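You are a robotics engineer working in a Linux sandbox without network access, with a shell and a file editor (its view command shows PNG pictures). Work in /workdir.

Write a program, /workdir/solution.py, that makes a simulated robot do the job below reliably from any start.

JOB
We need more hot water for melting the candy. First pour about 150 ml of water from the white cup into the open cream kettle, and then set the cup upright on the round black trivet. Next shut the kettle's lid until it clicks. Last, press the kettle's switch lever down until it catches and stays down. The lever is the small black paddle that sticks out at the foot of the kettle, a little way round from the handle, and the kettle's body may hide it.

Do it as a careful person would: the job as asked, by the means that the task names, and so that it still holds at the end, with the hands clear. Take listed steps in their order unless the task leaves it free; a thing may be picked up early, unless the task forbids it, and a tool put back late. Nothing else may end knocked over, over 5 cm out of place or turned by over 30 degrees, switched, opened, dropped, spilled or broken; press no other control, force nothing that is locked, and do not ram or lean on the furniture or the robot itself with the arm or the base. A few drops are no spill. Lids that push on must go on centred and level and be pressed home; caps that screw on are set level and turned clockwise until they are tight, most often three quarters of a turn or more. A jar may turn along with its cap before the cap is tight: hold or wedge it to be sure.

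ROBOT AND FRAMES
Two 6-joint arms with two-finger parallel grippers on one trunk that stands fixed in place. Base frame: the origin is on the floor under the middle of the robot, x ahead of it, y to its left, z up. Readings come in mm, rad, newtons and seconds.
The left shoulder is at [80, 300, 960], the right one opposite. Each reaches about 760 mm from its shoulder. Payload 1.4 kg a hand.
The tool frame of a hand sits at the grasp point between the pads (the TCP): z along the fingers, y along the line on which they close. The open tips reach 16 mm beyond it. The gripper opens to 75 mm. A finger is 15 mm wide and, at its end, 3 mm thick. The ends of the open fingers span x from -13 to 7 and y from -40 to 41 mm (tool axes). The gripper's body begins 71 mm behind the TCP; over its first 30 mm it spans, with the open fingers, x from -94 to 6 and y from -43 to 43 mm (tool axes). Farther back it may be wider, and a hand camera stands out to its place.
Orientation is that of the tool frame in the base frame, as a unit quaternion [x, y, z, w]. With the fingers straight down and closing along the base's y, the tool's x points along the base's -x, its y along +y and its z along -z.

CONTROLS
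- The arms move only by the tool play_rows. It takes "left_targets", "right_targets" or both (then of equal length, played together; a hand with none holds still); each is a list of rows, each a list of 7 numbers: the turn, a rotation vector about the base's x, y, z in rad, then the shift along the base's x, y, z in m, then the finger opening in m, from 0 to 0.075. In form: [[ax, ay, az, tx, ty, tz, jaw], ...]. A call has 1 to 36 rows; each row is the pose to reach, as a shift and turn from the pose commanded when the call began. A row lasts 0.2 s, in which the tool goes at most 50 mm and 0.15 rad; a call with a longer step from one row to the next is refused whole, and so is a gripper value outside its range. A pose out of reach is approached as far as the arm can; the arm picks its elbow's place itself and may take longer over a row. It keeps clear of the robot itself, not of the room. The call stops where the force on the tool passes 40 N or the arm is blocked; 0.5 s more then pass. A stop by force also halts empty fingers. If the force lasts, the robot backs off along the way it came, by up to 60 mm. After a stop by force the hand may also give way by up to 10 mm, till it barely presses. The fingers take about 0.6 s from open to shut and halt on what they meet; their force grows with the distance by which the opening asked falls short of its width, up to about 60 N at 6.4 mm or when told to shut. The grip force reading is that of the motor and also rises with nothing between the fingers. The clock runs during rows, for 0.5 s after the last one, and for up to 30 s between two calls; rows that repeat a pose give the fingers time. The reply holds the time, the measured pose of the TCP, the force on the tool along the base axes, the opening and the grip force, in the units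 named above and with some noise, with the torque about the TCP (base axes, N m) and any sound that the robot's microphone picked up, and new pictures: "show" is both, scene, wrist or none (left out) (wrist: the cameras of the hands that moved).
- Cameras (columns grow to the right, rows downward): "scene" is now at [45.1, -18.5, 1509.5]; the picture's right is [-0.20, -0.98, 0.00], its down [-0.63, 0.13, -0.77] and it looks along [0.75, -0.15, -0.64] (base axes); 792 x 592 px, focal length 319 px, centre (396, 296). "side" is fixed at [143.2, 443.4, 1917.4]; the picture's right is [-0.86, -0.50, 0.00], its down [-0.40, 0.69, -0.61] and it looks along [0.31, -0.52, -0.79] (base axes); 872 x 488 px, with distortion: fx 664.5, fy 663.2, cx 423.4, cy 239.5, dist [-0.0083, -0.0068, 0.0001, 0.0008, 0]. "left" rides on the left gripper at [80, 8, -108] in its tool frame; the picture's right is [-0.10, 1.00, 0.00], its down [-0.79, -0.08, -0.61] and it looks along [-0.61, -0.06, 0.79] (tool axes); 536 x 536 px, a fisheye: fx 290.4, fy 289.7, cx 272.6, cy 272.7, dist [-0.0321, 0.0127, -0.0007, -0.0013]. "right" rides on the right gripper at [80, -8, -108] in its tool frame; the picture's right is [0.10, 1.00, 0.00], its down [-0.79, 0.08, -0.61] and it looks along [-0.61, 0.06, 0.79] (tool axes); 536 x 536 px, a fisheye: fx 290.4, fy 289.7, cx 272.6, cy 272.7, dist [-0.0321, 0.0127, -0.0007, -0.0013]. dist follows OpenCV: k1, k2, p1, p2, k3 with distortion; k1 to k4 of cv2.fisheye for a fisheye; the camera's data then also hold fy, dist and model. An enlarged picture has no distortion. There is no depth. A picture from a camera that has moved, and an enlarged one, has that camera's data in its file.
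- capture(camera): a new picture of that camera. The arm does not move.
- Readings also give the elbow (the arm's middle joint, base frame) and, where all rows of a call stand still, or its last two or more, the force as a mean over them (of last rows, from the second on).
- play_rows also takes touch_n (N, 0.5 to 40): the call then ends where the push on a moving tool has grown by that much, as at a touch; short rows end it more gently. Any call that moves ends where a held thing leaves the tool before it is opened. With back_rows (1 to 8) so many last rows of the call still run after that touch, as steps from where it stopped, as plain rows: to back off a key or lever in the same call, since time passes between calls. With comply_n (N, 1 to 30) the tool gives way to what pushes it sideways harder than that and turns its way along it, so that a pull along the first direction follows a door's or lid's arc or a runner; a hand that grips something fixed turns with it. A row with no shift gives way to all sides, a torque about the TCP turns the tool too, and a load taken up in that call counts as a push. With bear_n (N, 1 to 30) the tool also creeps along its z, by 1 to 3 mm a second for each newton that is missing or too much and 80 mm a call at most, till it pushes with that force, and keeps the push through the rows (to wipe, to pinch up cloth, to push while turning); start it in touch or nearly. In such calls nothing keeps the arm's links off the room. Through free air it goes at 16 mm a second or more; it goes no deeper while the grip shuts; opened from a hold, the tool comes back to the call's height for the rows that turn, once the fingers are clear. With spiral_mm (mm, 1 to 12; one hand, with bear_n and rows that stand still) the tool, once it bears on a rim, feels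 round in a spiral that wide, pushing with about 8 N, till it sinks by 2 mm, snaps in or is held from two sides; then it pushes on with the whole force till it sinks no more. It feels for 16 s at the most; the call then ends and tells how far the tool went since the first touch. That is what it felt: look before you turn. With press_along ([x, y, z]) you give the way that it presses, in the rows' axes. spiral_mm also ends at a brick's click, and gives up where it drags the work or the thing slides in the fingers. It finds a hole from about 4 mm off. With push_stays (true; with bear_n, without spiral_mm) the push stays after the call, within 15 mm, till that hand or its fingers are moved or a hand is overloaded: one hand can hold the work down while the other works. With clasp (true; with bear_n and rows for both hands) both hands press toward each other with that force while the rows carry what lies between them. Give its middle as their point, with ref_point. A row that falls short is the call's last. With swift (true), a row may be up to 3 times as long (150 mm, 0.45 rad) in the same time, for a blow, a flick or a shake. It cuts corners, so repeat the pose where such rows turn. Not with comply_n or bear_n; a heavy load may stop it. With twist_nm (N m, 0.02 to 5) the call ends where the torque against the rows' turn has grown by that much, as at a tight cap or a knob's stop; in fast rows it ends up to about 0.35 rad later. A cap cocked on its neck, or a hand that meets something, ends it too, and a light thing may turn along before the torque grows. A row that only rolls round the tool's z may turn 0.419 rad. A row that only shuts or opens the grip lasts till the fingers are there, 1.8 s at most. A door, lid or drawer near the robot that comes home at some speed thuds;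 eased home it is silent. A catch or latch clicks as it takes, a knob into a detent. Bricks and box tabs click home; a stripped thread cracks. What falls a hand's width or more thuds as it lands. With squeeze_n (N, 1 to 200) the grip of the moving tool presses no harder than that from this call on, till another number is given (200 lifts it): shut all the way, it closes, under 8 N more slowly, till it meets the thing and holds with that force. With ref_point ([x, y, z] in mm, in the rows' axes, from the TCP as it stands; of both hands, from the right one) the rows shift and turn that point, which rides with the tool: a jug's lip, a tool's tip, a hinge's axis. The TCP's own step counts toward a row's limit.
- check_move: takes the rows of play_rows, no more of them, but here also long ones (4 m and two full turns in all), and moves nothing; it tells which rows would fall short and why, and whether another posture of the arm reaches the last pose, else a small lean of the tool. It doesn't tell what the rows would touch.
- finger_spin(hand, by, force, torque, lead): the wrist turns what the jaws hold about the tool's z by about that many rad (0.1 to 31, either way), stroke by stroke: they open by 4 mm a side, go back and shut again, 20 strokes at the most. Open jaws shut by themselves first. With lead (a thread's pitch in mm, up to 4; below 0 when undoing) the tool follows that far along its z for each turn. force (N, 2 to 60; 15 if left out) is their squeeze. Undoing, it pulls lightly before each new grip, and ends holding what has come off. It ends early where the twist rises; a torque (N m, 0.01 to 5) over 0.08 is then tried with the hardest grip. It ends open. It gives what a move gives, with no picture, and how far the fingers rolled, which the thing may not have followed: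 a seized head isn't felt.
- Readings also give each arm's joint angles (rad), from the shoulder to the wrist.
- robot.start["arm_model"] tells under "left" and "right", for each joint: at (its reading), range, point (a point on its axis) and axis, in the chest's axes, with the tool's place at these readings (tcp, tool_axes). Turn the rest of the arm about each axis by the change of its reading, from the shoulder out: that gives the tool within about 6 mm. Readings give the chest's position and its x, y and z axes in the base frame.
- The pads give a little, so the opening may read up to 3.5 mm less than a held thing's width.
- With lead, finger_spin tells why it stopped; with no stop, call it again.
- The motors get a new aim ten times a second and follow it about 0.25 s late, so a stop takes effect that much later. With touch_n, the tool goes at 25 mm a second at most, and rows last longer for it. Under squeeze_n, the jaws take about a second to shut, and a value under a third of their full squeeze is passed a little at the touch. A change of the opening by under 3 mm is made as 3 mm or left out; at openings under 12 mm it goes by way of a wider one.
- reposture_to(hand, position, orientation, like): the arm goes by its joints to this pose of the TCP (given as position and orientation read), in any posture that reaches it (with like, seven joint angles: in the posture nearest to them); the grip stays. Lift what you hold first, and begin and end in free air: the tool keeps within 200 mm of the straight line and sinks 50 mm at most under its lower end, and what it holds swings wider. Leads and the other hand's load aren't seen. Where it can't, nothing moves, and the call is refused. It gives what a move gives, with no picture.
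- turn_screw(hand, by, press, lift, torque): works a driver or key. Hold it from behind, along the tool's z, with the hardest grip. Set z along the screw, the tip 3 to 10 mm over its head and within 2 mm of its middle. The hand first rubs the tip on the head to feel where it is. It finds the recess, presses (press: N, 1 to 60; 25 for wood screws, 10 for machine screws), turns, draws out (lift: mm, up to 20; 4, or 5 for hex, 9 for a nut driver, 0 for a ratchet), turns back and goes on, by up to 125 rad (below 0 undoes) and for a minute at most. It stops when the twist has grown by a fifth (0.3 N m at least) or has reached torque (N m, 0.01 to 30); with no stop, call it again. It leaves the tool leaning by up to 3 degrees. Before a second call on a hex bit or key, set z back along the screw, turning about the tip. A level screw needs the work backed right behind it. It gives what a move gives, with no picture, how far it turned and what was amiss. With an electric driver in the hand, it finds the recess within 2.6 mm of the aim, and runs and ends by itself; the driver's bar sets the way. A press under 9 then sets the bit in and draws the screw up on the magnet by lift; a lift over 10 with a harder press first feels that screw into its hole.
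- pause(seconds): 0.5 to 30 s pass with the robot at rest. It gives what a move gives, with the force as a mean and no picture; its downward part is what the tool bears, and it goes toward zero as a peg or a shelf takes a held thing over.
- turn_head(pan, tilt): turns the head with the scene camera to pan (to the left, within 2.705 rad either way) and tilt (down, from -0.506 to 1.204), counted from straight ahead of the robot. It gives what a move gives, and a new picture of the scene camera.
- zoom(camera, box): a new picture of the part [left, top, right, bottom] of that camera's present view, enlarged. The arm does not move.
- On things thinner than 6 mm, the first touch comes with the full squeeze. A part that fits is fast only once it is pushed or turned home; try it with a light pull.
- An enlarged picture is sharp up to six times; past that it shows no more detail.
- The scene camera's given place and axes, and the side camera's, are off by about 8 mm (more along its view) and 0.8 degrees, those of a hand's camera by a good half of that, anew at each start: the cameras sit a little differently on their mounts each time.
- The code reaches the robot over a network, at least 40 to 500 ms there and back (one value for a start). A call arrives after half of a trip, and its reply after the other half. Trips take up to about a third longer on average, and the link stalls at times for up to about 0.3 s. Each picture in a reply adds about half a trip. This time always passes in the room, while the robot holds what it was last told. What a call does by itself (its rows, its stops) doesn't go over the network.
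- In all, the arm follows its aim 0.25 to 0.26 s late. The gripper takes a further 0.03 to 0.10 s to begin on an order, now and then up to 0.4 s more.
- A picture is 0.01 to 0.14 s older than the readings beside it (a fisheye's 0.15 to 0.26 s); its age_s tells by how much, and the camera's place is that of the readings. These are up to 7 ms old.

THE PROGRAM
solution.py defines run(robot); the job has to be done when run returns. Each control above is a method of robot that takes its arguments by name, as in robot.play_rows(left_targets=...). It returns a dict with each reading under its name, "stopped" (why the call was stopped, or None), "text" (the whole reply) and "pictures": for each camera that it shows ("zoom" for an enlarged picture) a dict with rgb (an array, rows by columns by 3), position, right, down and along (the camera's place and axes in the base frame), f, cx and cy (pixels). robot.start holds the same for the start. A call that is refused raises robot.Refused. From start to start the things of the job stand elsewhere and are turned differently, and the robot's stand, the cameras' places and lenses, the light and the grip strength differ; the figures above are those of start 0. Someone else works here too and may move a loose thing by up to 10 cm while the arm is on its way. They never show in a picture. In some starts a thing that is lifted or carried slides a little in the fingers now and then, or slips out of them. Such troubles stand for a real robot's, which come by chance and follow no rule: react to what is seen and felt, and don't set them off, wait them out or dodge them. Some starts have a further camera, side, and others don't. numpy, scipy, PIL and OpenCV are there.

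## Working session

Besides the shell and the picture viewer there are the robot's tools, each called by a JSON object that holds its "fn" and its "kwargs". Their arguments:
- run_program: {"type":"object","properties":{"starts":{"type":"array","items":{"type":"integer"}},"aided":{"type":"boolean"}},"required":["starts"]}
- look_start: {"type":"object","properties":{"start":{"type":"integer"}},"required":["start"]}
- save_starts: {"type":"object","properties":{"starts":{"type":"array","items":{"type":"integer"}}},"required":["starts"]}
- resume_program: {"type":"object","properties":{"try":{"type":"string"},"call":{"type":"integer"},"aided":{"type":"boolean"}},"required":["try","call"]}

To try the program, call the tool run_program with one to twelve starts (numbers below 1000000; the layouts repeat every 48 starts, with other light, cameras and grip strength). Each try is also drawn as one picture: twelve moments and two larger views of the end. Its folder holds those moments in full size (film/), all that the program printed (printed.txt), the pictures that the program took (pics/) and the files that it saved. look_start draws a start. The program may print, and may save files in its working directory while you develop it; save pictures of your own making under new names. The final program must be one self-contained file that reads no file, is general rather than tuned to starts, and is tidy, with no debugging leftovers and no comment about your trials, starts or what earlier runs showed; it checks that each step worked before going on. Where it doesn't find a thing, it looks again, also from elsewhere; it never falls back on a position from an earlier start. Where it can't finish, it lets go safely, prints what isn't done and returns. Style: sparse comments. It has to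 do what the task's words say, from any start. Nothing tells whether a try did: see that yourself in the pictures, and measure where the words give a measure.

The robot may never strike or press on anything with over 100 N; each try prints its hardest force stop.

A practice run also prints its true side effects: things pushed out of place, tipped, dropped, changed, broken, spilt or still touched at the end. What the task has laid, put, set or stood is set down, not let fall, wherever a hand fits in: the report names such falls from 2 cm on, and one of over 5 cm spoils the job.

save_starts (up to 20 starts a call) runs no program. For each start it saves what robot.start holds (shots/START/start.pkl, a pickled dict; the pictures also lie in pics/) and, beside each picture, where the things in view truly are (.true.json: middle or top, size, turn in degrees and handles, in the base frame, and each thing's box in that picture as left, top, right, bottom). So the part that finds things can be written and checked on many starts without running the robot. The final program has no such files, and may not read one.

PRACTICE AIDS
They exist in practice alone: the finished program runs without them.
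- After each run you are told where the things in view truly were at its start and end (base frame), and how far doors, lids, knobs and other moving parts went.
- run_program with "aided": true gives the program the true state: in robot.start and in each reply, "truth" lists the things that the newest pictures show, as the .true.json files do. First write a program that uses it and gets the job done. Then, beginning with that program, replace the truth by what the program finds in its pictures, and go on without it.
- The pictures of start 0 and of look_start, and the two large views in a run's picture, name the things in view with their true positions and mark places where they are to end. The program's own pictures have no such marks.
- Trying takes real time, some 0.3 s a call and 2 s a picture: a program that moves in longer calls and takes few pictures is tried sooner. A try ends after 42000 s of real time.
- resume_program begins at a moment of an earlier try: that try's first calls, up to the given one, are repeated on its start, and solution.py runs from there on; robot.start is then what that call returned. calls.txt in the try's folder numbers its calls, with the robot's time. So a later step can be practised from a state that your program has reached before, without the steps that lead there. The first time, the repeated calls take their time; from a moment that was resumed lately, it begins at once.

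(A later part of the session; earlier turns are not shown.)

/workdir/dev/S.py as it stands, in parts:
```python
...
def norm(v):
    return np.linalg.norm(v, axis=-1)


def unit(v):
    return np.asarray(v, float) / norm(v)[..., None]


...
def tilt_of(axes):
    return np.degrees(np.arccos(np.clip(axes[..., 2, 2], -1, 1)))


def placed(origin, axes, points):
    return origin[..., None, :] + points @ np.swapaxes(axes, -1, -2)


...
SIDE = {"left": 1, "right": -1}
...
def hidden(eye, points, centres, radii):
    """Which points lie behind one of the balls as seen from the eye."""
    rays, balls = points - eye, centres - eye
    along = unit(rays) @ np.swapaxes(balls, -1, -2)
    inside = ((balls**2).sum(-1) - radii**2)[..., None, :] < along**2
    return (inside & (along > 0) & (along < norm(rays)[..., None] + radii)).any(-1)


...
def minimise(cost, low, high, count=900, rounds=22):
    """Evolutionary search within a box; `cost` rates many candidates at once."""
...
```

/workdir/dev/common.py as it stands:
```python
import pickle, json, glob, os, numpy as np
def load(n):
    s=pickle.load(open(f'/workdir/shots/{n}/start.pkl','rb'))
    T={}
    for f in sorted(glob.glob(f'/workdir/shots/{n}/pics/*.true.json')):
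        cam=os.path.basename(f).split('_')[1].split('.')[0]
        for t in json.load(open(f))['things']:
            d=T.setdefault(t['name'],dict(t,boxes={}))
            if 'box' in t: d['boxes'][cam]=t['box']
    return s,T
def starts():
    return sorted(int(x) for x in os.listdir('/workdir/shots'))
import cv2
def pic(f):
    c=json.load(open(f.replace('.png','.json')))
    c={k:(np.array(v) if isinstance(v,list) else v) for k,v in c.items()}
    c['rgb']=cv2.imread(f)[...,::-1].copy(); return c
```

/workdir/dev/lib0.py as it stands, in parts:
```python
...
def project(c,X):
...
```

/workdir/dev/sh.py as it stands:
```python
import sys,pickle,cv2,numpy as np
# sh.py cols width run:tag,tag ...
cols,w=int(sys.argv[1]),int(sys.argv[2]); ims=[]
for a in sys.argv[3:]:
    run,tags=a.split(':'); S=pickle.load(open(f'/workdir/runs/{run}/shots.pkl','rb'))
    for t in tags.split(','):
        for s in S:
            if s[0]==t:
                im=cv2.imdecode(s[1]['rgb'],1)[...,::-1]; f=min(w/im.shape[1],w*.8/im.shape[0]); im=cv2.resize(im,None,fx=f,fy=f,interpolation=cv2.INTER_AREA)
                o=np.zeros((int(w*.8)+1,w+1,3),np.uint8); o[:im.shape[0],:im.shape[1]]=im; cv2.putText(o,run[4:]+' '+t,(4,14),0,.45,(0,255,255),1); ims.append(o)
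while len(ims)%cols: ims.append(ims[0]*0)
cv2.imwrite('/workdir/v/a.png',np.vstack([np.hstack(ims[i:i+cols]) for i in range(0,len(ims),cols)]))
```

View /workdir/v/a.png

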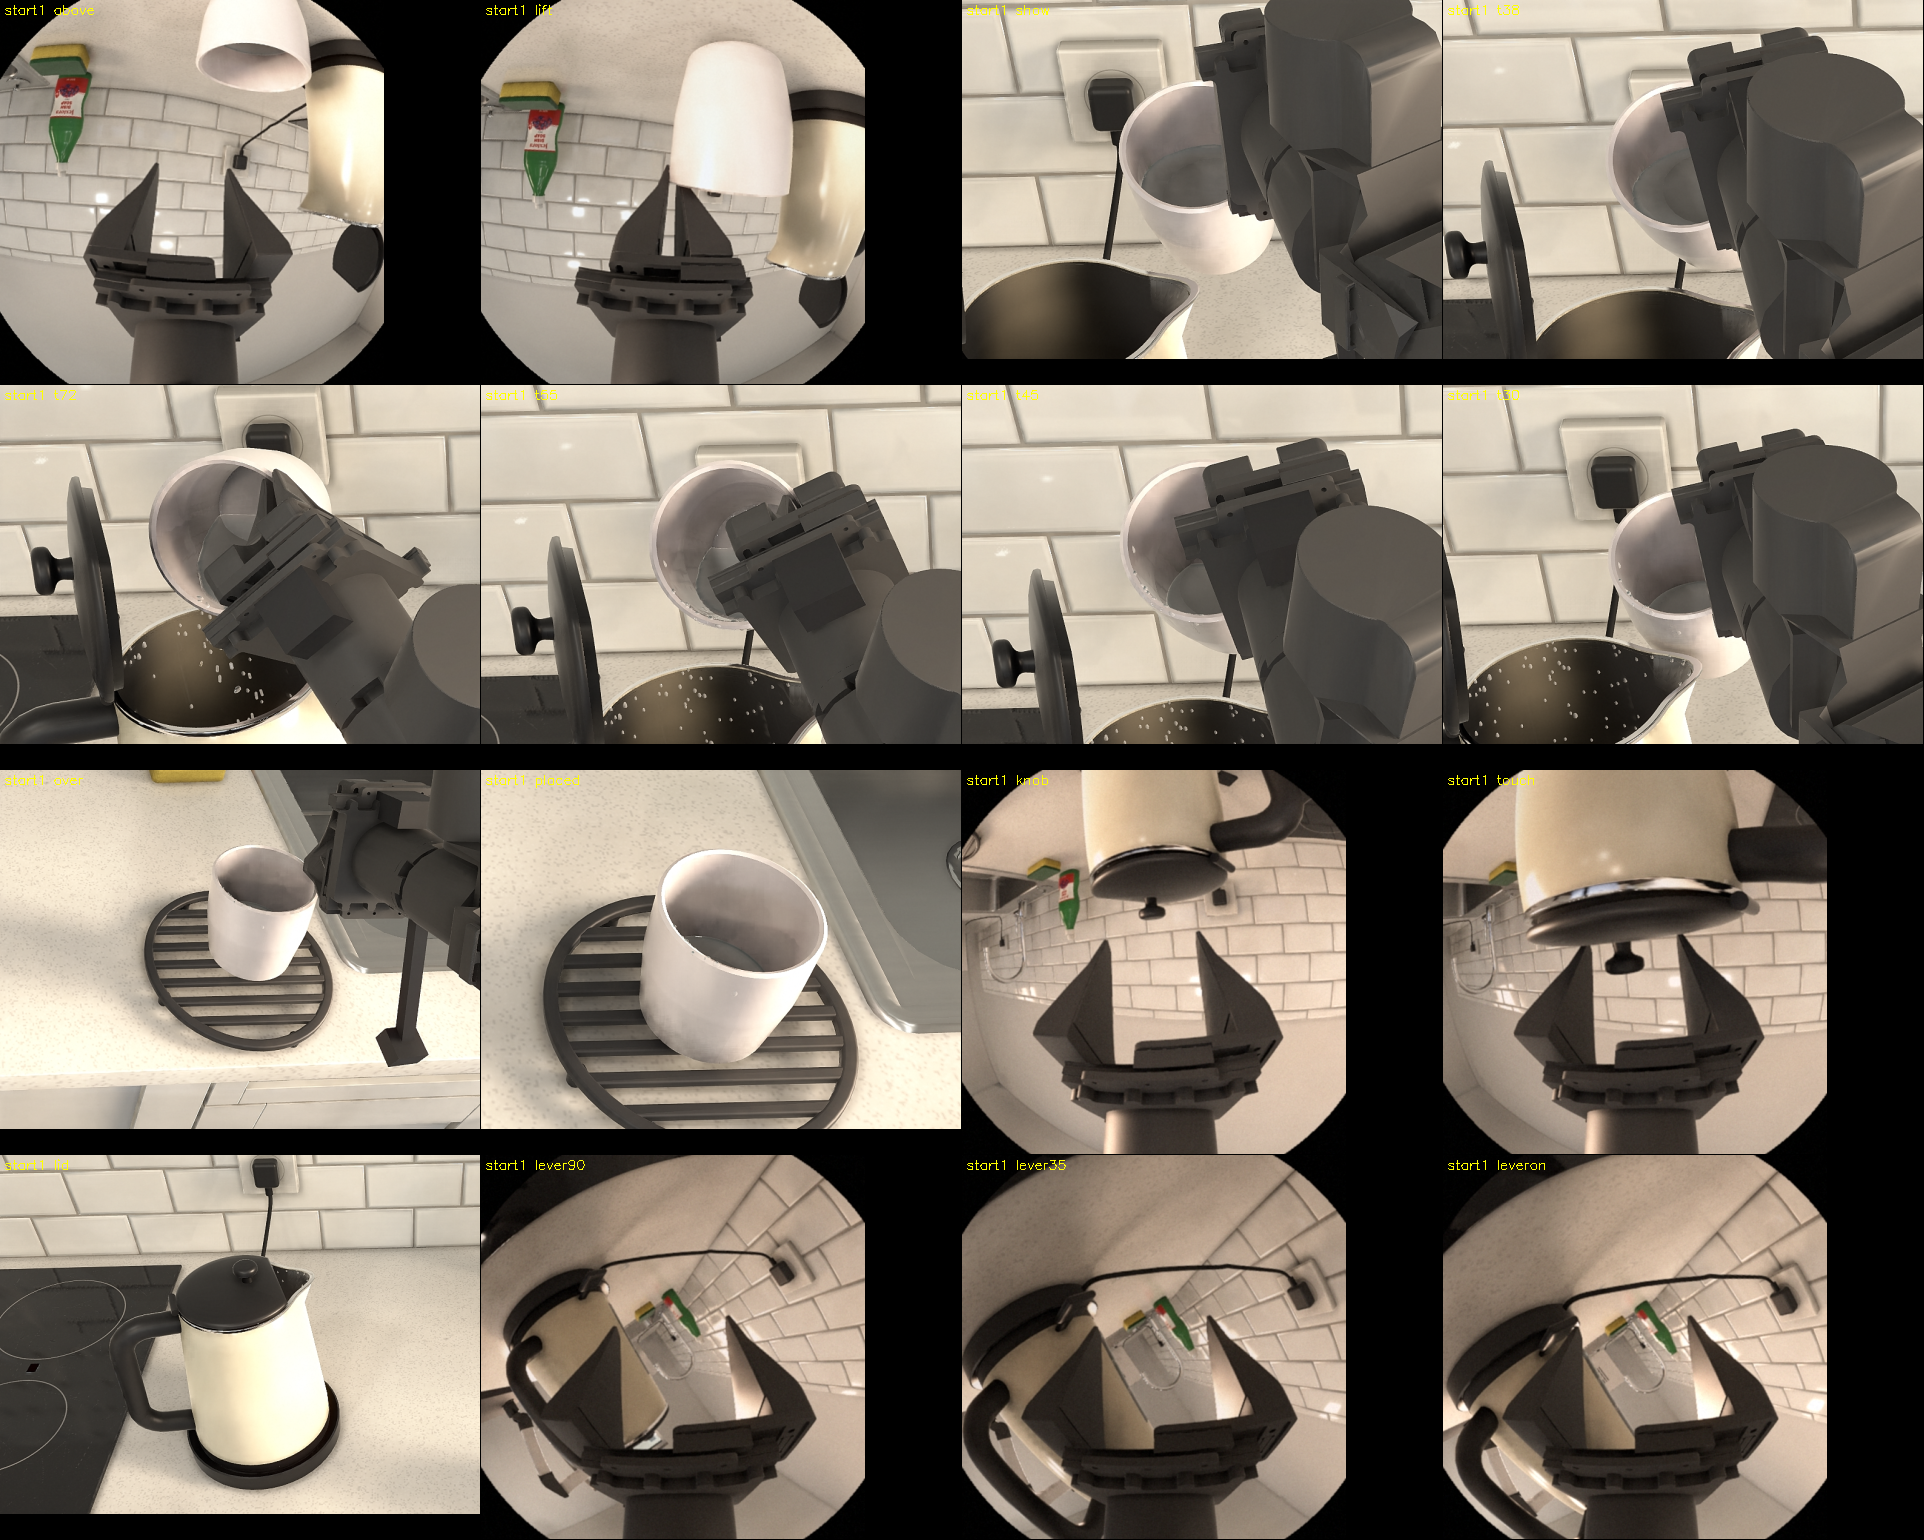

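```bash
cd /workdir; cat src/a_geo.py src/b_arm.py src/c_world.py src/d_plan.py > dev/S.py; cd dev; python3 - <<'E'
from common import *; from S import *
import lib0
np.set_printoptions(precision=1,suppress=True,linewidth=170)
for f in sorted(glob.glob('../runs/01[678]_*/shots.pkl')):
    S_=pickle.load(open(f,'rb'))
    print(f[8:20],' '.join('%s:%.1f/%.1f'%(s[0],tilt_of(s[3][1]@s[4][1]),s[2]['white cup']['tilt']) for s in S_ if s[0]=='show' or s[0][0]=='t' and s[0][1].isdigit()))
print(S_[3][2]['white cup'],S_[3][2]['trivet'],{k:v for k,v in S_[3][1].items() if k!='rgb'})
ims=[]
for n in range(0,12):
    s,T=load(n); c=s['pictures']['right']; p=np.array(s['right_position']); R=Rotation.from_quat(s['right_orientation']).as_matrix()
    im=c['rgb'].copy()
    for y in(-37.5,37.5):
        for x,z in((7,16),(7,0),(7,-30)):
            u=lib0.project({k:np.array(v) if isinstance(v,list) else v for k,v in c.items()},p+R@[x,y,z]); cv2.circle(im,(int(u[0]),int(u[1])),1,(255,0,0),-1)
    ims.append(cv2.resize(im[200:380,120:400],None,fx=1.7,fy=1.7))
cv2.imwrite('../v/a.png',np.vstack([np.hstack(ims[i:i+4]) for i in range(0,12,4)])[...,::-1])
E
grep -il spil ../runs/*/*.txt | head
```

```text
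016_start0/s show:28.3/27.0 t42:42.0/41.0 t58:56.8/55.0 t69:69.5/68.0 t52:51.6/53.0 t30:30.5/32.0
018_start1/s show:28.8/28.0 t38:37.9/38.0 t72:70.4/69.0 t55:56.0/56.0 t45:45.7/42.0 t30:29.2/27.0
018_start13/ show:28.6/30.0 t38:37.7/37.0 t68:66.7/62.0 t55:54.5/57.0 t45:46.4/48.0 t30:28.9/29.0
018_start16/ show:28.0/27.0 t38:38.0/37.0 t72:71.5/69.0 t55:54.8/56.0 t45:45.5/46.0 t30:29.4/30.0
018_start27/ show:28.8/33.0 t38:37.9/38.0 t69:67.3/64.0 t55:54.7/56.0 t45:44.9/46.0 t30:30.3/31.0
018_start29/ show:28.3/35.0 t38:39.0/38.0 t71:68.9/66.0 t55:54.7/56.0 t45:45.6/47.0 t30:29.8/30.0
018_start8/s show:11.2/0.0 t38:46.6/0.0 t72:67.6/0.0 t55:50.9/0.0 t45:21.3/0.0 t30:17.2/0.0
{'name': 'white cup', 'centre': [417.0, -119.0, 958.0], 'size': [88.0, 86.0, 95.0], 'yaw': -93.0, 'tilt': 0, 'foot_top_z': [910.0, 1005.0]} {'name': 'trivet', 'centre': [566.0, -309.0, 919.0], 'size': [180.0, 180.0, 18.0], 'yaw': 32.0, 'tilt': 0, 'foot_top_z': [910.0, 928.0]} {'position': array([ 307.1, -207.1, 1085.1]), 'right': array([-0.4,  0.9, -0.1]), 'down': array([-0.1,  0. ,  1. ]), 'along': array([0.9, 0.4, 0. ]), 'f': 290.4, 'cx': 272.6, 'cy': 272.7, 'fy': 289.7, 'dist': array([-0.,  0., -0., -0.]), 'model': 'fisheye', 'age_s': 0.244}
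```

View /workdir/v/a.png

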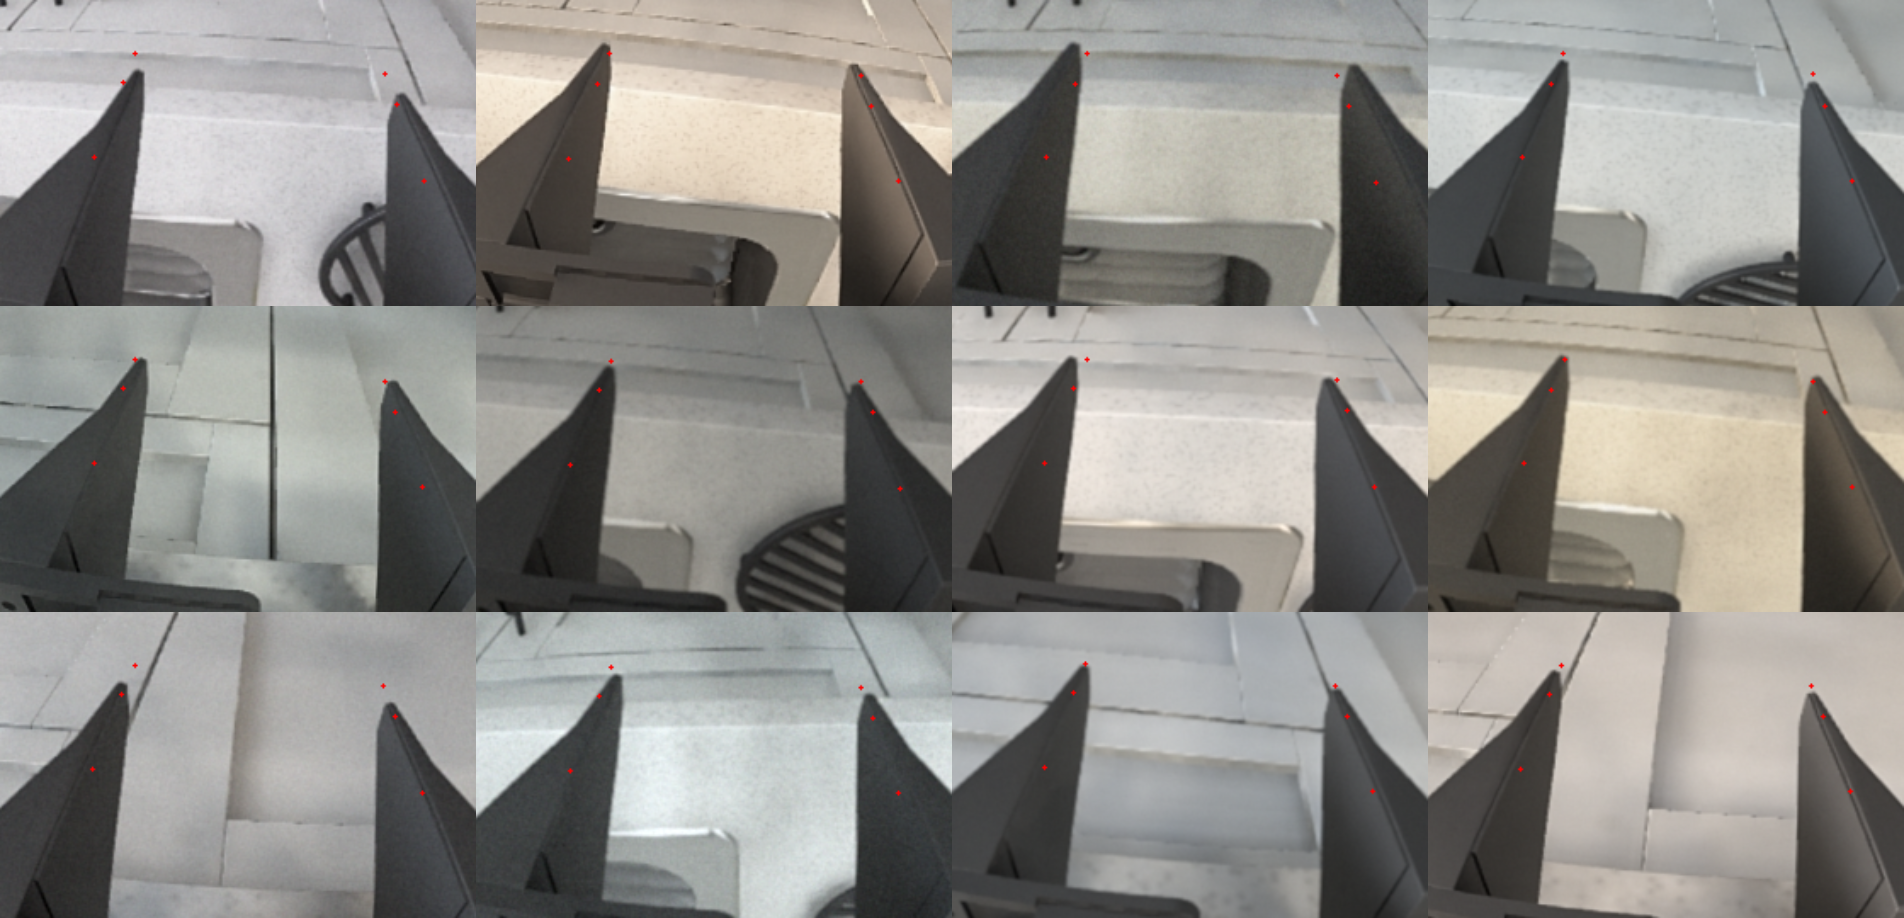

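```bash
cd /workdir; T=show,t66,t67,t68,t69,t70,t71,t72,t45,t52,t30; python3 dev/sh.py 4 480 016_start0:$T 018_start13:$T 018_start16:$T 018_start27:$T 018_start29:$T
```

```text
(no output)
```

View /workdir/v/a.png

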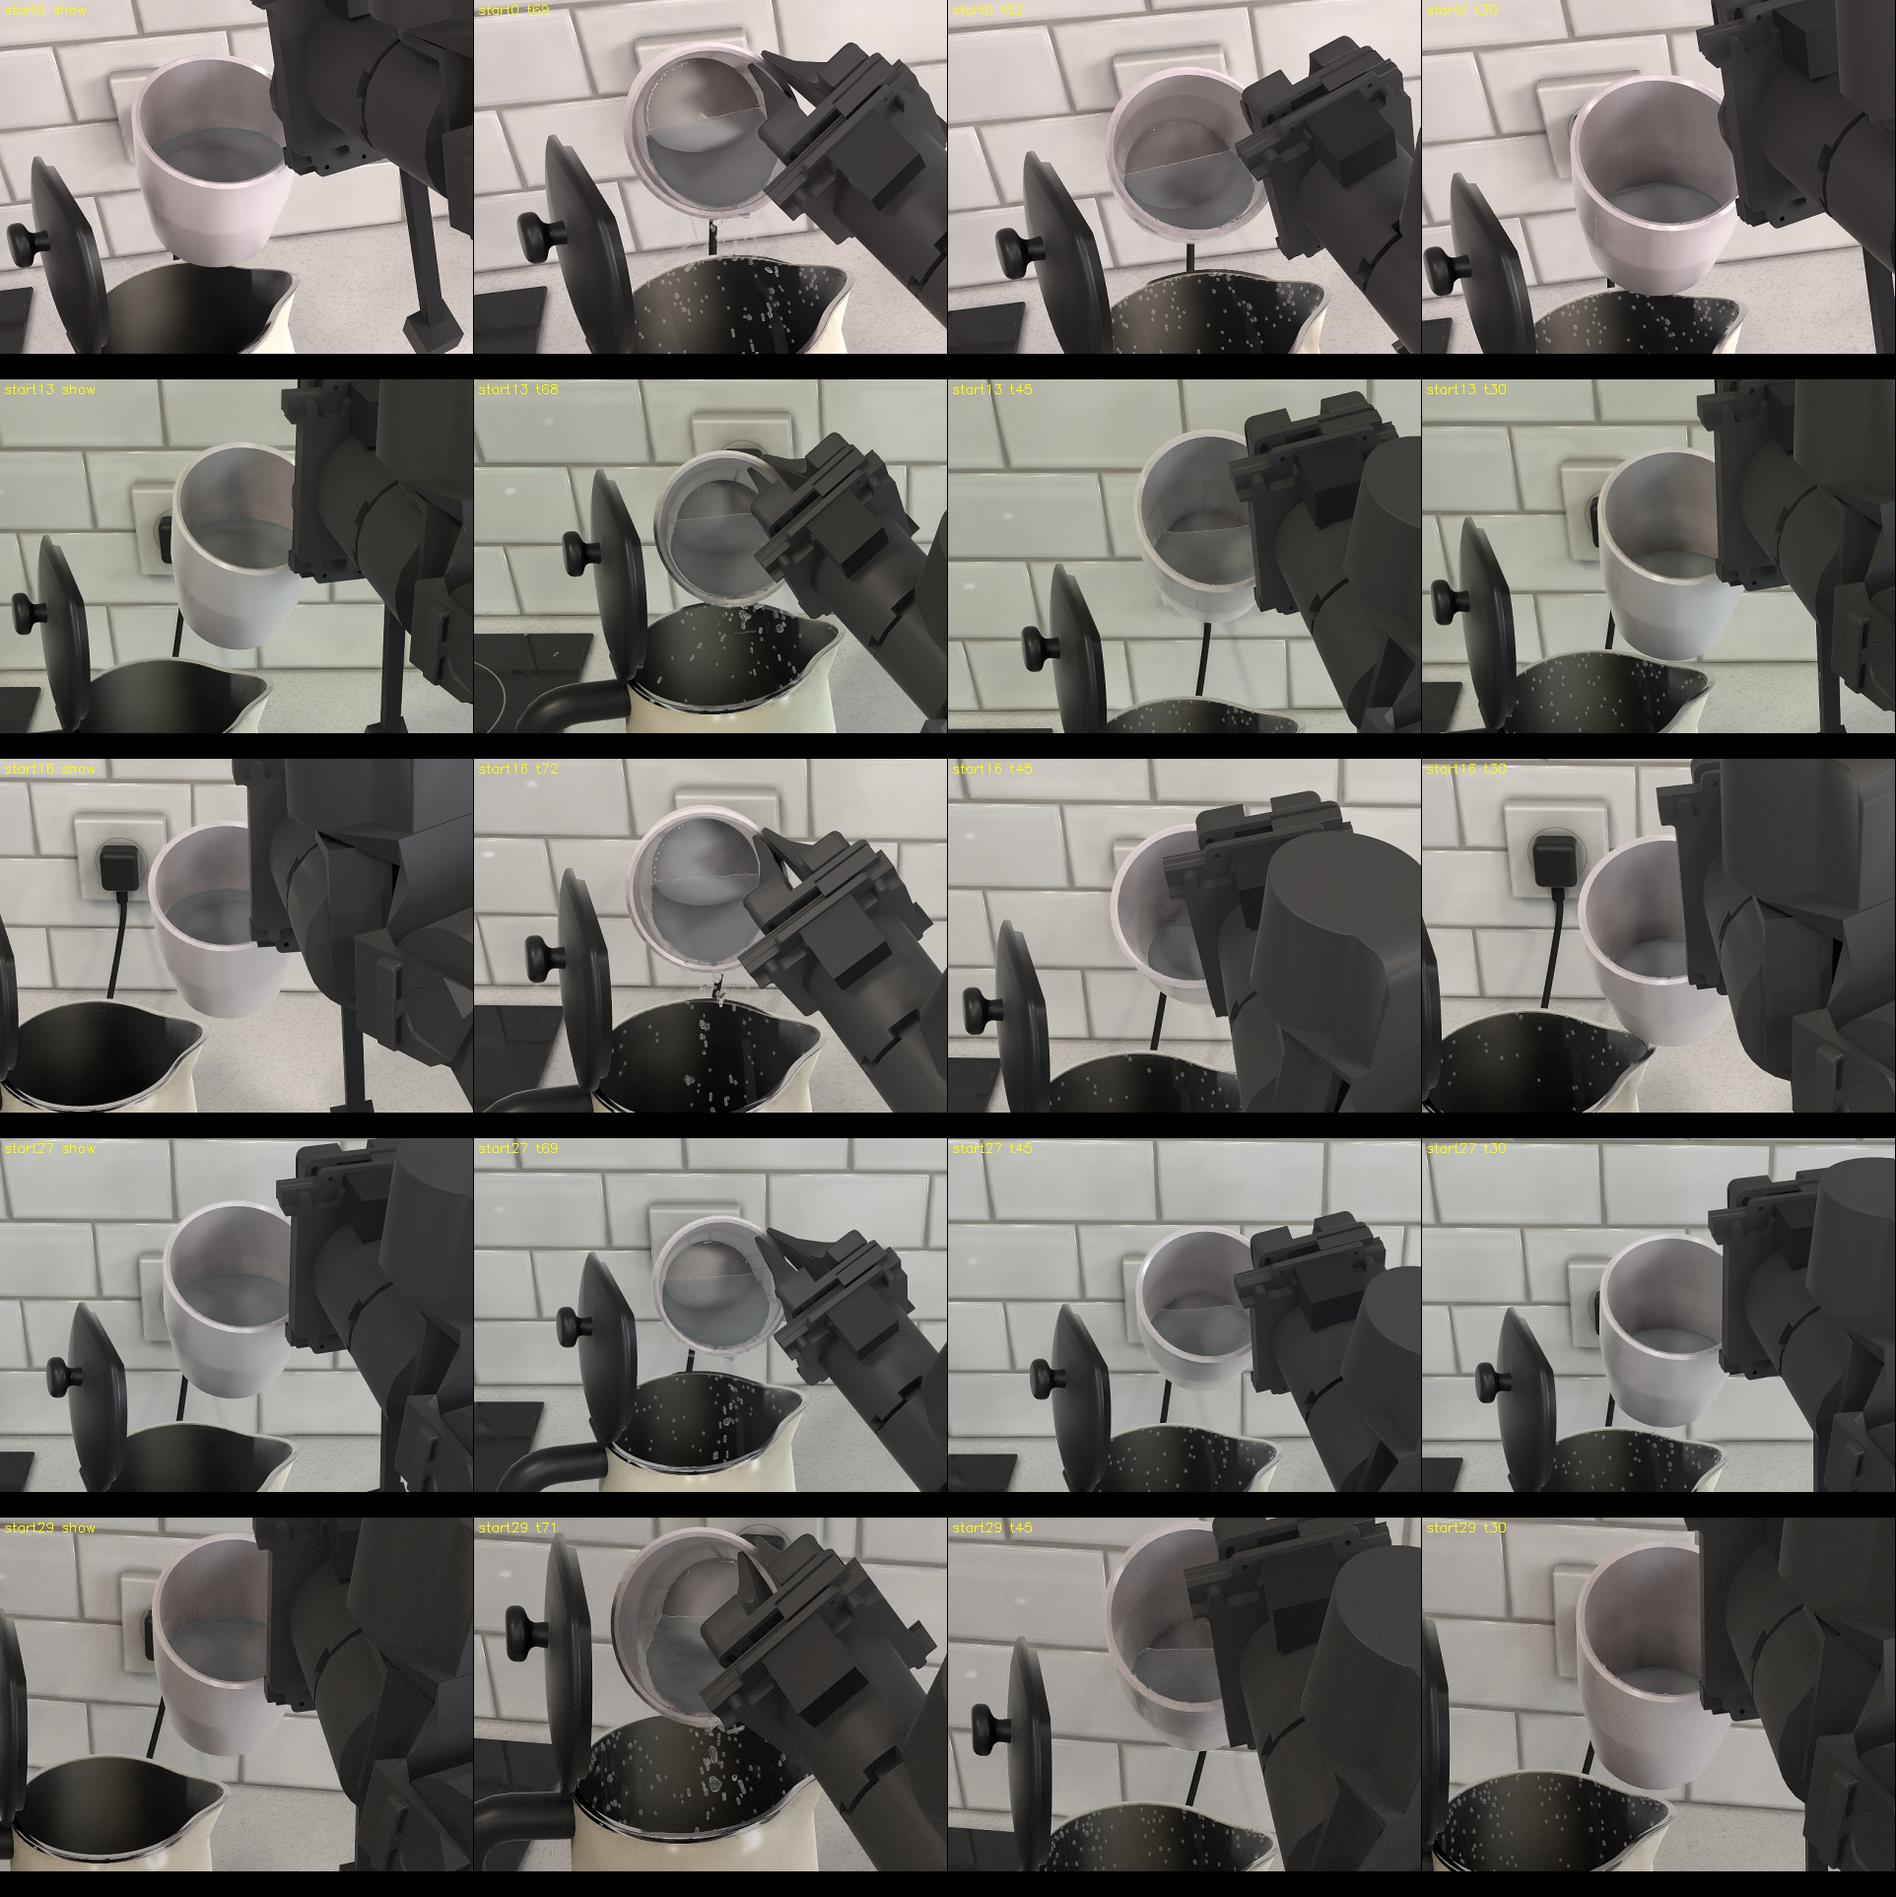

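```bash
cd /workdir/dev; cat >> common.py <<'E'
def shots(run):
    out={}
    for tag,p,T,pose,hold in pickle.load(open(f'/workdir/runs/{run}/shots.pkl','rb')):
        out[tag]=(dict(p,rgb=cv2.imdecode(p['rgb'],1)),T,pose,hold)
    return out
RUNS=['016_start0']+['018_start%d'%n for n in(1,8,13,16,27,29)]
def sheet(ims,cols,w,h=None,f='/workdir/v/a.png'):
    h=h or int(w*.75); out=[]
    for im in ims:
        k=min(w/im.shape[1],h/im.shape[0]); im=cv2.resize(im,None,fx=k,fy=k,interpolation=cv2.INTER_AREA)
        if im.ndim==2: im=np.dstack([im]*3)
        o=np.zeros((h+1,w+1,3),np.uint8); o[:im.shape[0],:im.shape[1]]=im; out.append(o)
    while len(out)%cols: out.append(out[0]*0)
    cv2.imwrite(f,np.vstack([np.hstack(out[i:i+cols]) for i in range(0,len(out),cols)])[...,::-1])
np.set_printoptions(precision=1,suppress=True,linewidth=170)
E
python3 - <<'E'
from common import *
ims=[]
for run,tag in(('016_start0','t30'),('018_start13','t30'),('018_start1','above')):
    p=shots(run)[tag][0]; r,g,b=cv2.GaussianBlur(np.log(p['rgb'].astype(np.float32)+12),(0,0),1.5).transpose(2,0,1)
    for ch,k in(((r+g+b)/3,250),(r-g,1500),(b-g,1500),(r*.6+b*.4-g,2500)):
        ims.append(np.clip(128+k*(ch-np.median(ch)),0,255).astype(np.uint8))
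sheet(ims,4,400)
E
```

```text
(no output)
```

View /workdir/v/a.png

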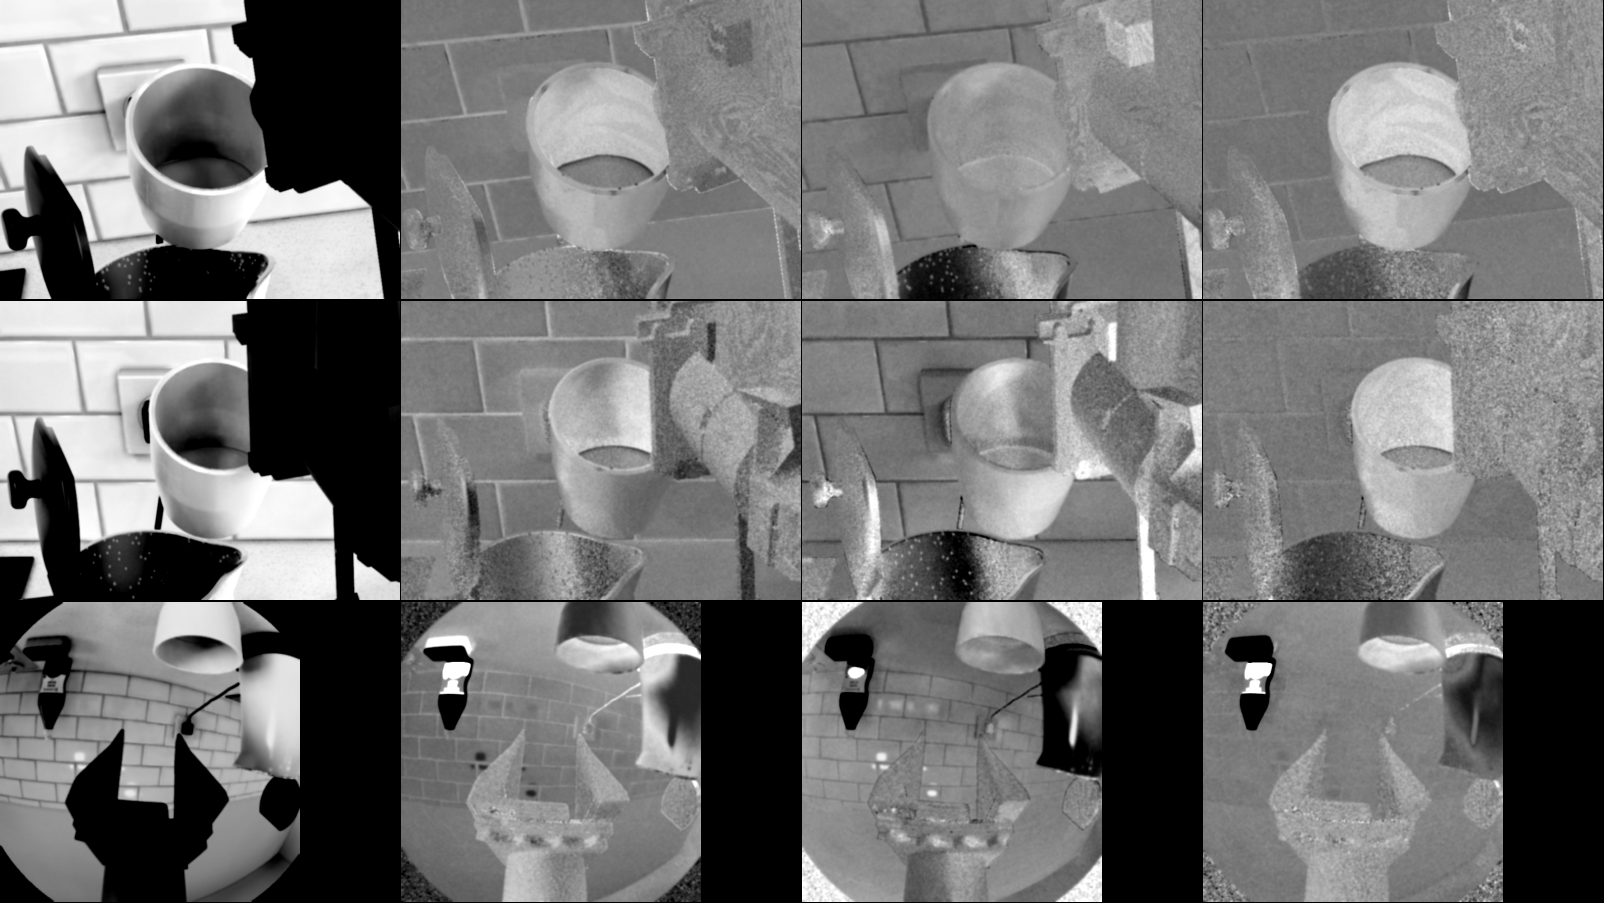

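```bash
cd /workdir; cat > src/e_see.py <<'E'


# ---------------------------------------------------------------- seeing

DARK, PINK, WET, PLAIN = (1, 0, 0), (0, -0.7, 0.4), (0, 1, 0), (0, 0, 0.6)  # what lies inside an edge


class View:
    """A picture with its camera. Edges are judged by brightness and by the cup's pinkish white."""

    def __init__(self, picture):
        self.picture, self.rgb = picture, picture["rgb"]
        self.eye = np.array(picture["position"], float)
        self.axes = np.array([picture[k] for k in ("right", "down", "along")], float).T
        self.focal = np.array([picture["f"], picture.get("fy") or picture["f"]])
        self.centre = np.array([picture["cx"], picture["cy"]]) - 0.5
        self.size = np.array(self.rgb.shape[1::-1])
        self.fisheye = picture.get("model") == "fisheye"
        self.tones = np.log(self.rgb.astype(np.float32) + 12) @ np.float32([[0.33, 0.65], [0.34, -1], [0.33, 0.35]])
        self.slopes = {}

    def project(self, points):
        p = (points - self.eye) @ self.axes
        if not self.fisheye:
            return self.centre + self.focal * p[..., :2] / np.maximum(p[..., 2:], 1)
        off = np.hypot(p[..., :1], p[..., 1:2]) + 1e-9
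        angle = np.arctan2(off, p[..., 2:])
        bent = angle * np.polyval([*self.picture["dist"][::-1], 1], angle**2)
        return self.centre + self.focal * p[..., :2] * bent / off

    def rays(self, step):
        p = (np.dstack(np.meshgrid(*(np.arange(0, n, step) for n in self.size))) - self.centre) / self.focal
        off = norm(p) + 1e-9
        return unit(np.dstack([p, off / np.tan(off) if self.fisheye else 1 + 0 * off])) @ self.axes.T

    def shows(self, points):
        uv = self.project(points)
        within = ((uv > 4) & (uv < self.size - 5)).all(-1)
        return within & (norm(uv - self.centre) < 0.55 * self.size[0]) if self.fisheye else within

    def contrast(self, uv, normals, kinds, blur):
        """How well edges of these kinds and directions fit the picture here, up to about 1."""
        if blur not in self.slopes:
            soft = cv2.GaussianBlur(self.tones, (0, 0), blur)
            down, right = (2.5 * blur * g for g in np.gradient(soft, axis=(0, 1)))
            window = np.ones((2 * round(1.5 * blur) + 1,) * 2)
            strongest = cv2.dilate(np.hypot(down, right), window) + np.float32([0.04, 0.012])
            self.slopes[blur] = np.dstack([right / strongest, down / strongest])
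        flat = uv.reshape(-1, uv.shape[-2], 2).astype(np.float32)
        g = cv2.remap(self.slopes[blur], flat, None, cv2.INTER_LINEAR).reshape(uv.shape[:-1] + (4,))
        light, pink = (g[..., k] * normals[..., 0] + g[..., k + 2] * normals[..., 1] for k in (0, 1))
        return light * kinds[..., 0] + pink * kinds[..., 1] + abs(light) * kinds[..., 2]

    def edge(self, line, inside, kind):
        """Rows of point, outward direction in the picture and kind, along a line in space."""
        uv = self.project(line)
        normals = unit(np.gradient(uv, axis=-2)[..., ::-1] * [1, -1] + 1e-9)
        normals *= np.sign(((uv - self.project(inside)[..., None, :]) * normals).sum((-1, -2), keepdims=True))
        return np.concatenate([line, normals, np.broadcast_to(kind, line.shape)], -1)

    def fit(self, edges, blur):
        return self.contrast(self.project(edges[..., :3]), edges[..., 3:5], edges[..., 5:], blur)

    def visible(self, points, hand):
        return self.shows(points) & ~hidden(self.eye, points, *hand) if hand else self.shows(points)

    def align(self, outline, origin, axes, leeway, hand=None, blurs=(5, 2.5, 1.3)):
        """Shifts and turns a thing, within the leeway, till its outline fits. Returns pose and fit."""
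        leeway, used, fit = np.array(leeway) + 1e-6, np.zeros(6), 0

        def rate(x):
            turns = Rotation.from_rotvec(x[:, 3:], degrees=True).as_matrix()
            uv = self.project(placed(origin + x[:, :3], turns, edges[:, :3] - origin))
            return self.contrast(uv, edges[:, 3:5], edges[:, 5:], blur).mean(-1)

        for blur, share in zip(blurs, (1, 0.35, 0.15)):
            edges = outline(self, origin, axes)
            edges = edges[self.visible(edges[:, :3], hand)]
            if len(edges) < 20:
                return origin, axes, 0
            edges = edges[::len(edges) // 300 + 1]
            best, _ = minimise(lambda x: 0.02 * (((used + x) / leeway)**2).sum(-1) - rate(x),
                               -share * leeway, share * leeway, int(3000 * share), 26)
            fit, used = rate(best[None])[0], used + best
            origin, axes = origin + best[:3], Rotation.from_rotvec(best[3:], degrees=True).as_matrix() @ axes
        return origin, axes, fit
E
cat > dev/mk.sh <<'E'
cd /workdir/src; cat a_geo.py b_arm.py c_world.py d_plan.py e_see.py > ../dev/S.py
E
sh dev/mk.sh; cd dev; python3 - <<'E'
from common import *; from S import *
acc=0
for n in starts():
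    s,T=load(n); c=s['pictures']['right']; g=c['rgb'].mean(2); acc=acc+(g<.55*np.median(g[150:215,150:380]))/36
v=View(c); p=np.array(s['right_position']); R=Rotation.from_quat(s['right_orientation']).as_matrix()
def dark(P): uv=v.project(p+P@R.T); return ndimage.map_coordinates(acc,[uv[:,1],uv[:,0]],order=1)>.5
t=np.arange(0,60,.1)
for z in(15,14,12,8,4,0,-5,-10,-15,-20,-30,-40):
    o=[]
    for sg in(-1,1):
        d=dark(np.c_[5-t,0*t+sg*37.5,0*t+z]); o.append(5-t[np.argmin(d)])
        d=dark(np.c_[5+0*t,sg*(38.5+t),0*t+z]); o.append(1+t[np.argmin(d)])
    print(z,np.array(o))
ims=[]
for run,tag in(('018_start13','kettle'),('018_start16','lid'),('018_start16','knob'),('018_start13','touch'),('018_start16','lever90'),('018_start27','lever90')):
    ims.append(shots(run)[tag][0]['rgb'])
sheet(ims,3,640,600)
E
```

```text
15 [5. 1. 5. 1.]
14 [5. 1. 5. 1.]
12 [5. 1. 5. 1.]
8 [-7.9  3.9 -8.4  3.6]
4 [-12.7   4.9 -14.6   4.5]
0 [-15.3   5.6 -17.5   5.2]
-5 [-18.7   6.6 -22.9   6.1]
-10 [-21.5   8.  -26.1   7.7]
-15 [-25.7   9.7 -33.2   9.4]
-20 [-30.2  11.9 -33.8  11.5]
-30 [  5.   16.  -44.7  16.1]
-40 [ 5.  20.2  5.  20.5]
```

View /workdir/v/a.png

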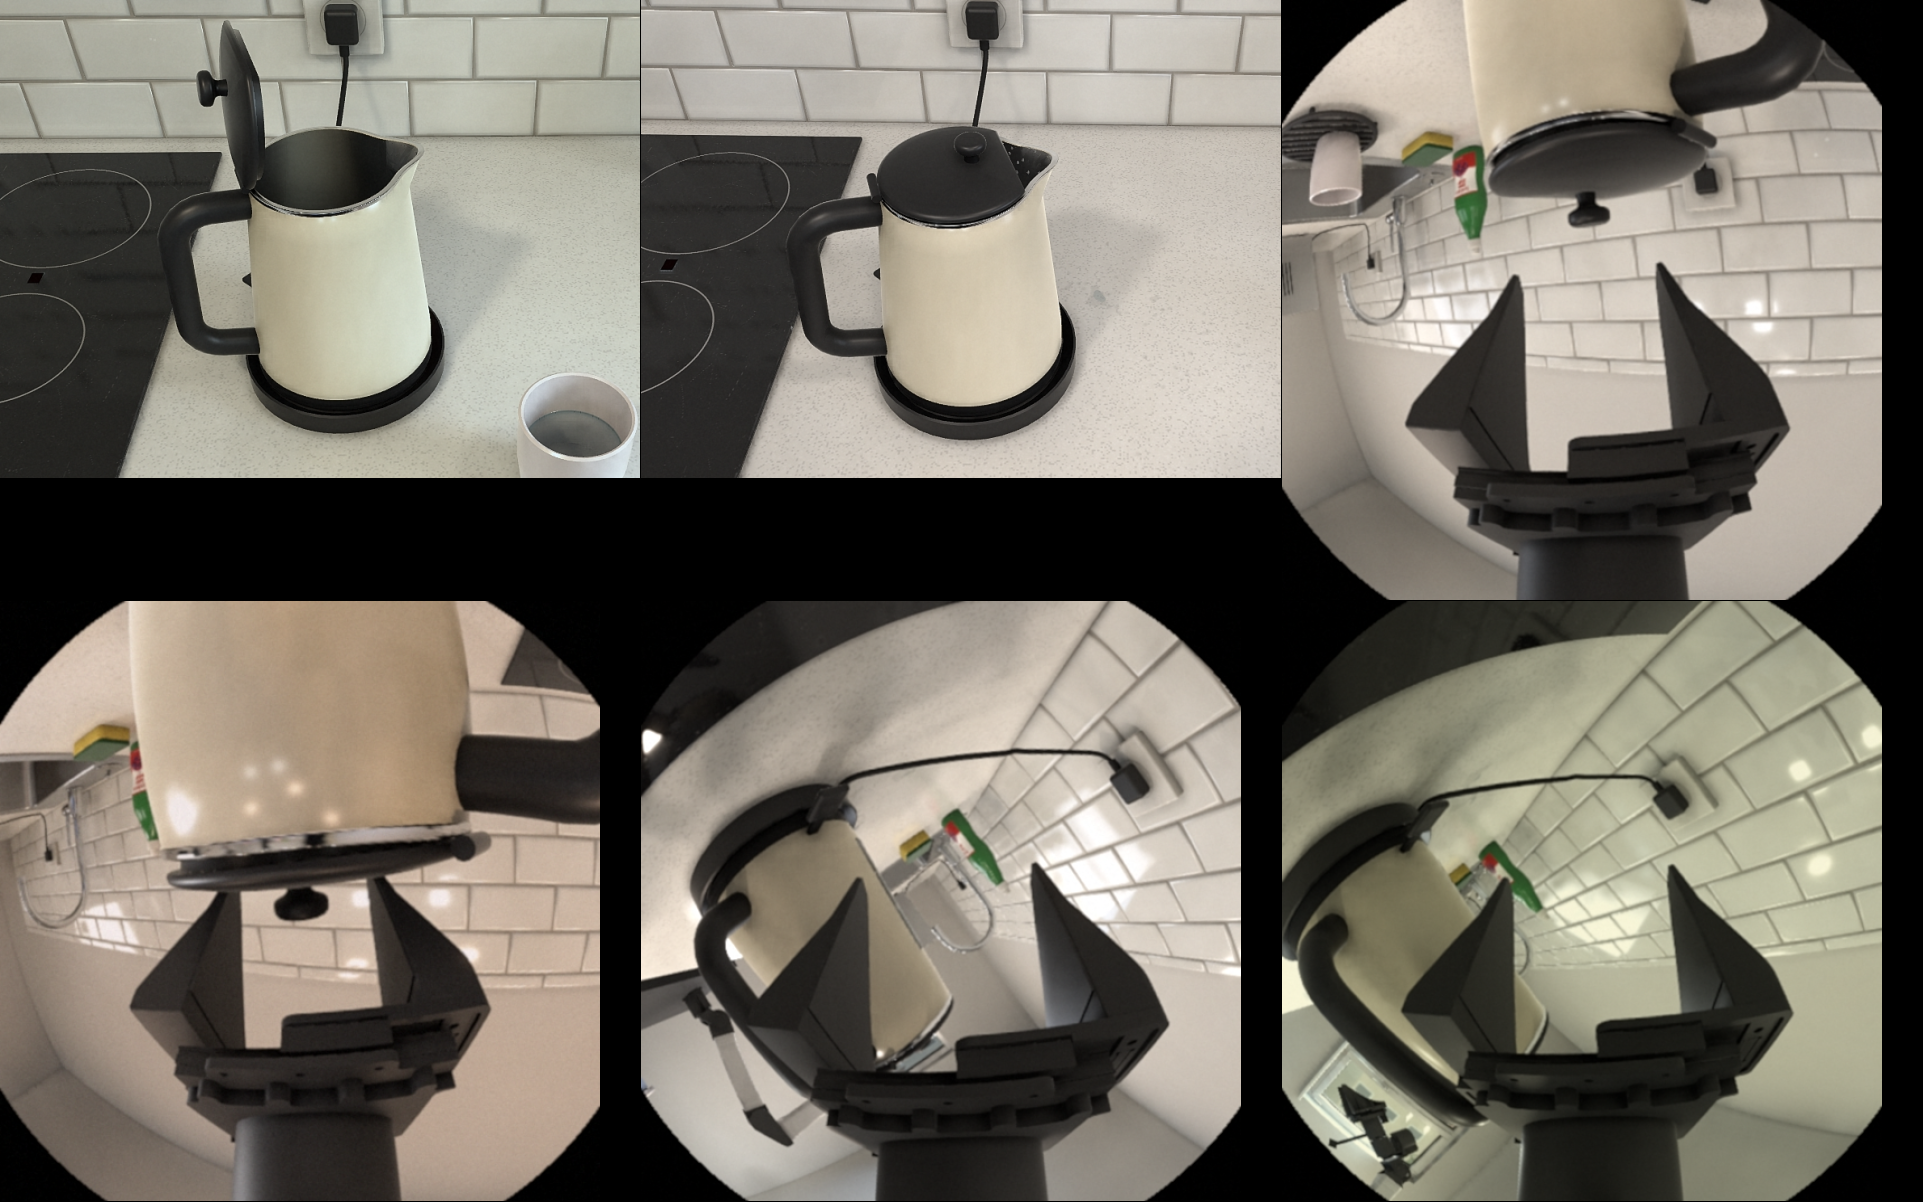

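```bash
cd /workdir/dev; cat >> common.py <<'E'
def draw(view,edges,im=None,col=None,blur=1.3):
    im=view.rgb.copy() if im is None else im
    f=view.fit(edges,blur)
    for u,q in zip(view.project(edges[:,:3]),f):
        if np.isfinite(u).all() and abs(u).max()<5000: cv2.circle(im,(int(u[0]*8),int(u[1]*8)),6,col or ((0,255,0) if q>.2 else (255,0,0)),-1,cv2.LINE_AA,3)
    return im
E
cat > u1.py <<'E'
from common import *; from S import *
from scipy.optimize import minimize
import time
D=[]
for n in starts():
    s,T=load(n)
    for h in SIDE: D.append([View(s['pictures'][h]),np.array(s[h+'_position']),Rotation.from_quat(s[h+'_orientation']).as_matrix(),75])
for r in RUNS:
    Z=shots(r)
    for t,j in(('above',50),('knob',60),('lever90',75)):
        if t in Z: D.append([View(Z[t][0]),*Z[t][2],j])
def mk(P,jaw):
    C=np.array([[P[0],0,P[1]],[P[2],0,P[3]],[P[4],0,P[5]],[P[4],P[6],P[5]],[P[7],P[8],P[9]],[P[10],P[11],P[12]],[P[10],P[13],-56]])
    def out(view,o,A):
        return np.vstack([view.edge(placed(o,A,(np.linspace(a,b,n+2)[1:-1]+[0,jaw/2,0])*[1,s,1]),o+A@[0,s*(jaw/2+5),-30],DARK) for s in(1,-1) for a,b,n in zip(C,C[1:],(20,5,3,12,16,10))])
    return out
P=np.array([-35,-24,-10,9,3,15,2,5,7,-8,5,21,-42,22.])
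for it in range(4):
    t=time.time(); R=[v.align(mk(P,j),p,A,[9,9,9,0,0,0],blurs=(4,2,1.3)) for v,p,A,j in D]
    sh=np.array([(r[0]-d[1])@d[2] for r,d in zip(R,D)]); f=np.array([r[2] for r in R]); ok=f>np.percentile(f,30)
    print(time.time()-t,sh[ok].mean(0),sh[ok].std(0),np.percentile(f*100,[0,10,30,50,90]))
    m=sh[ok].mean(0)*[1,0,1]; P[[0,2,4,7,10]]+=m[0]; P[[1,3,5,9,12]]+=m[2]; P0=P.copy()
    I=np.where(ok)[0][::-3]
    P=minimize(lambda P:-np.mean([D[i][0].fit(mk(P,D[i][3])(D[i][0],R[i][0]-D[i][2]@m,D[i][2]),2 if it<2 else 1.3).mean() for i in I])+1e-4*((P-P0)**2).sum(),P,method='L-BFGS-B',jac='3-point',options=dict(finite_diff_rel_step=.01,maxiter=8)).x
    print(P)
sheet([draw(D[i][0],mk(P,D[i][3])(D[i][0],*R[i][:2]))[180:420,90:460] for i in(0,1,np.argmin(f),-1,-2,-3)],3,555,360)
E
time python3 u1.py
```

```text
44.56794238090515 [ 0.2 -0.7  0.9] [3.5 2.8 4. ] [29.5 36.8 55.3 60.7 64.7]
[-34.2 -23.3 -10.3  10.7   5.   16.6   3.2   5.1   6.8  -7.7   6.7  18.9 -41.7  24.4]
35.485443115234375 [ 0.1 -0.6  0.2] [3.4 2.7 4.1] [33.6 40.5 72.7 82.  86.4]
[-33.1 -23.6 -10.7  11.6   5.3  16.3   3.1   5.    7.4  -8.9   8.4  17.  -40.8  22.7]
33.695313453674316 [-0.  -0.6  0. ] [3.3 2.7 4.1] [31.7 39.6 73.4 82.9 87.6]
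[-33.2 -23.5 -10.4  11.5   5.5  16.2   2.8   5.2   7.3  -9.5   8.7  16.6 -40.6  22.6]
35.53133296966553 [-0.  -0.6  0. ] [3.3 2.7 4.2] [31.4 39.7 73.7 83.2 87.8]
[-33.2 -23.4 -10.4  11.5   5.4  16.1   2.8   5.3   7.3  -9.5   8.7  16.5 -40.5  22.6]
real	4m6.467s
user	3m58.445s
sys	0m6.949s
```

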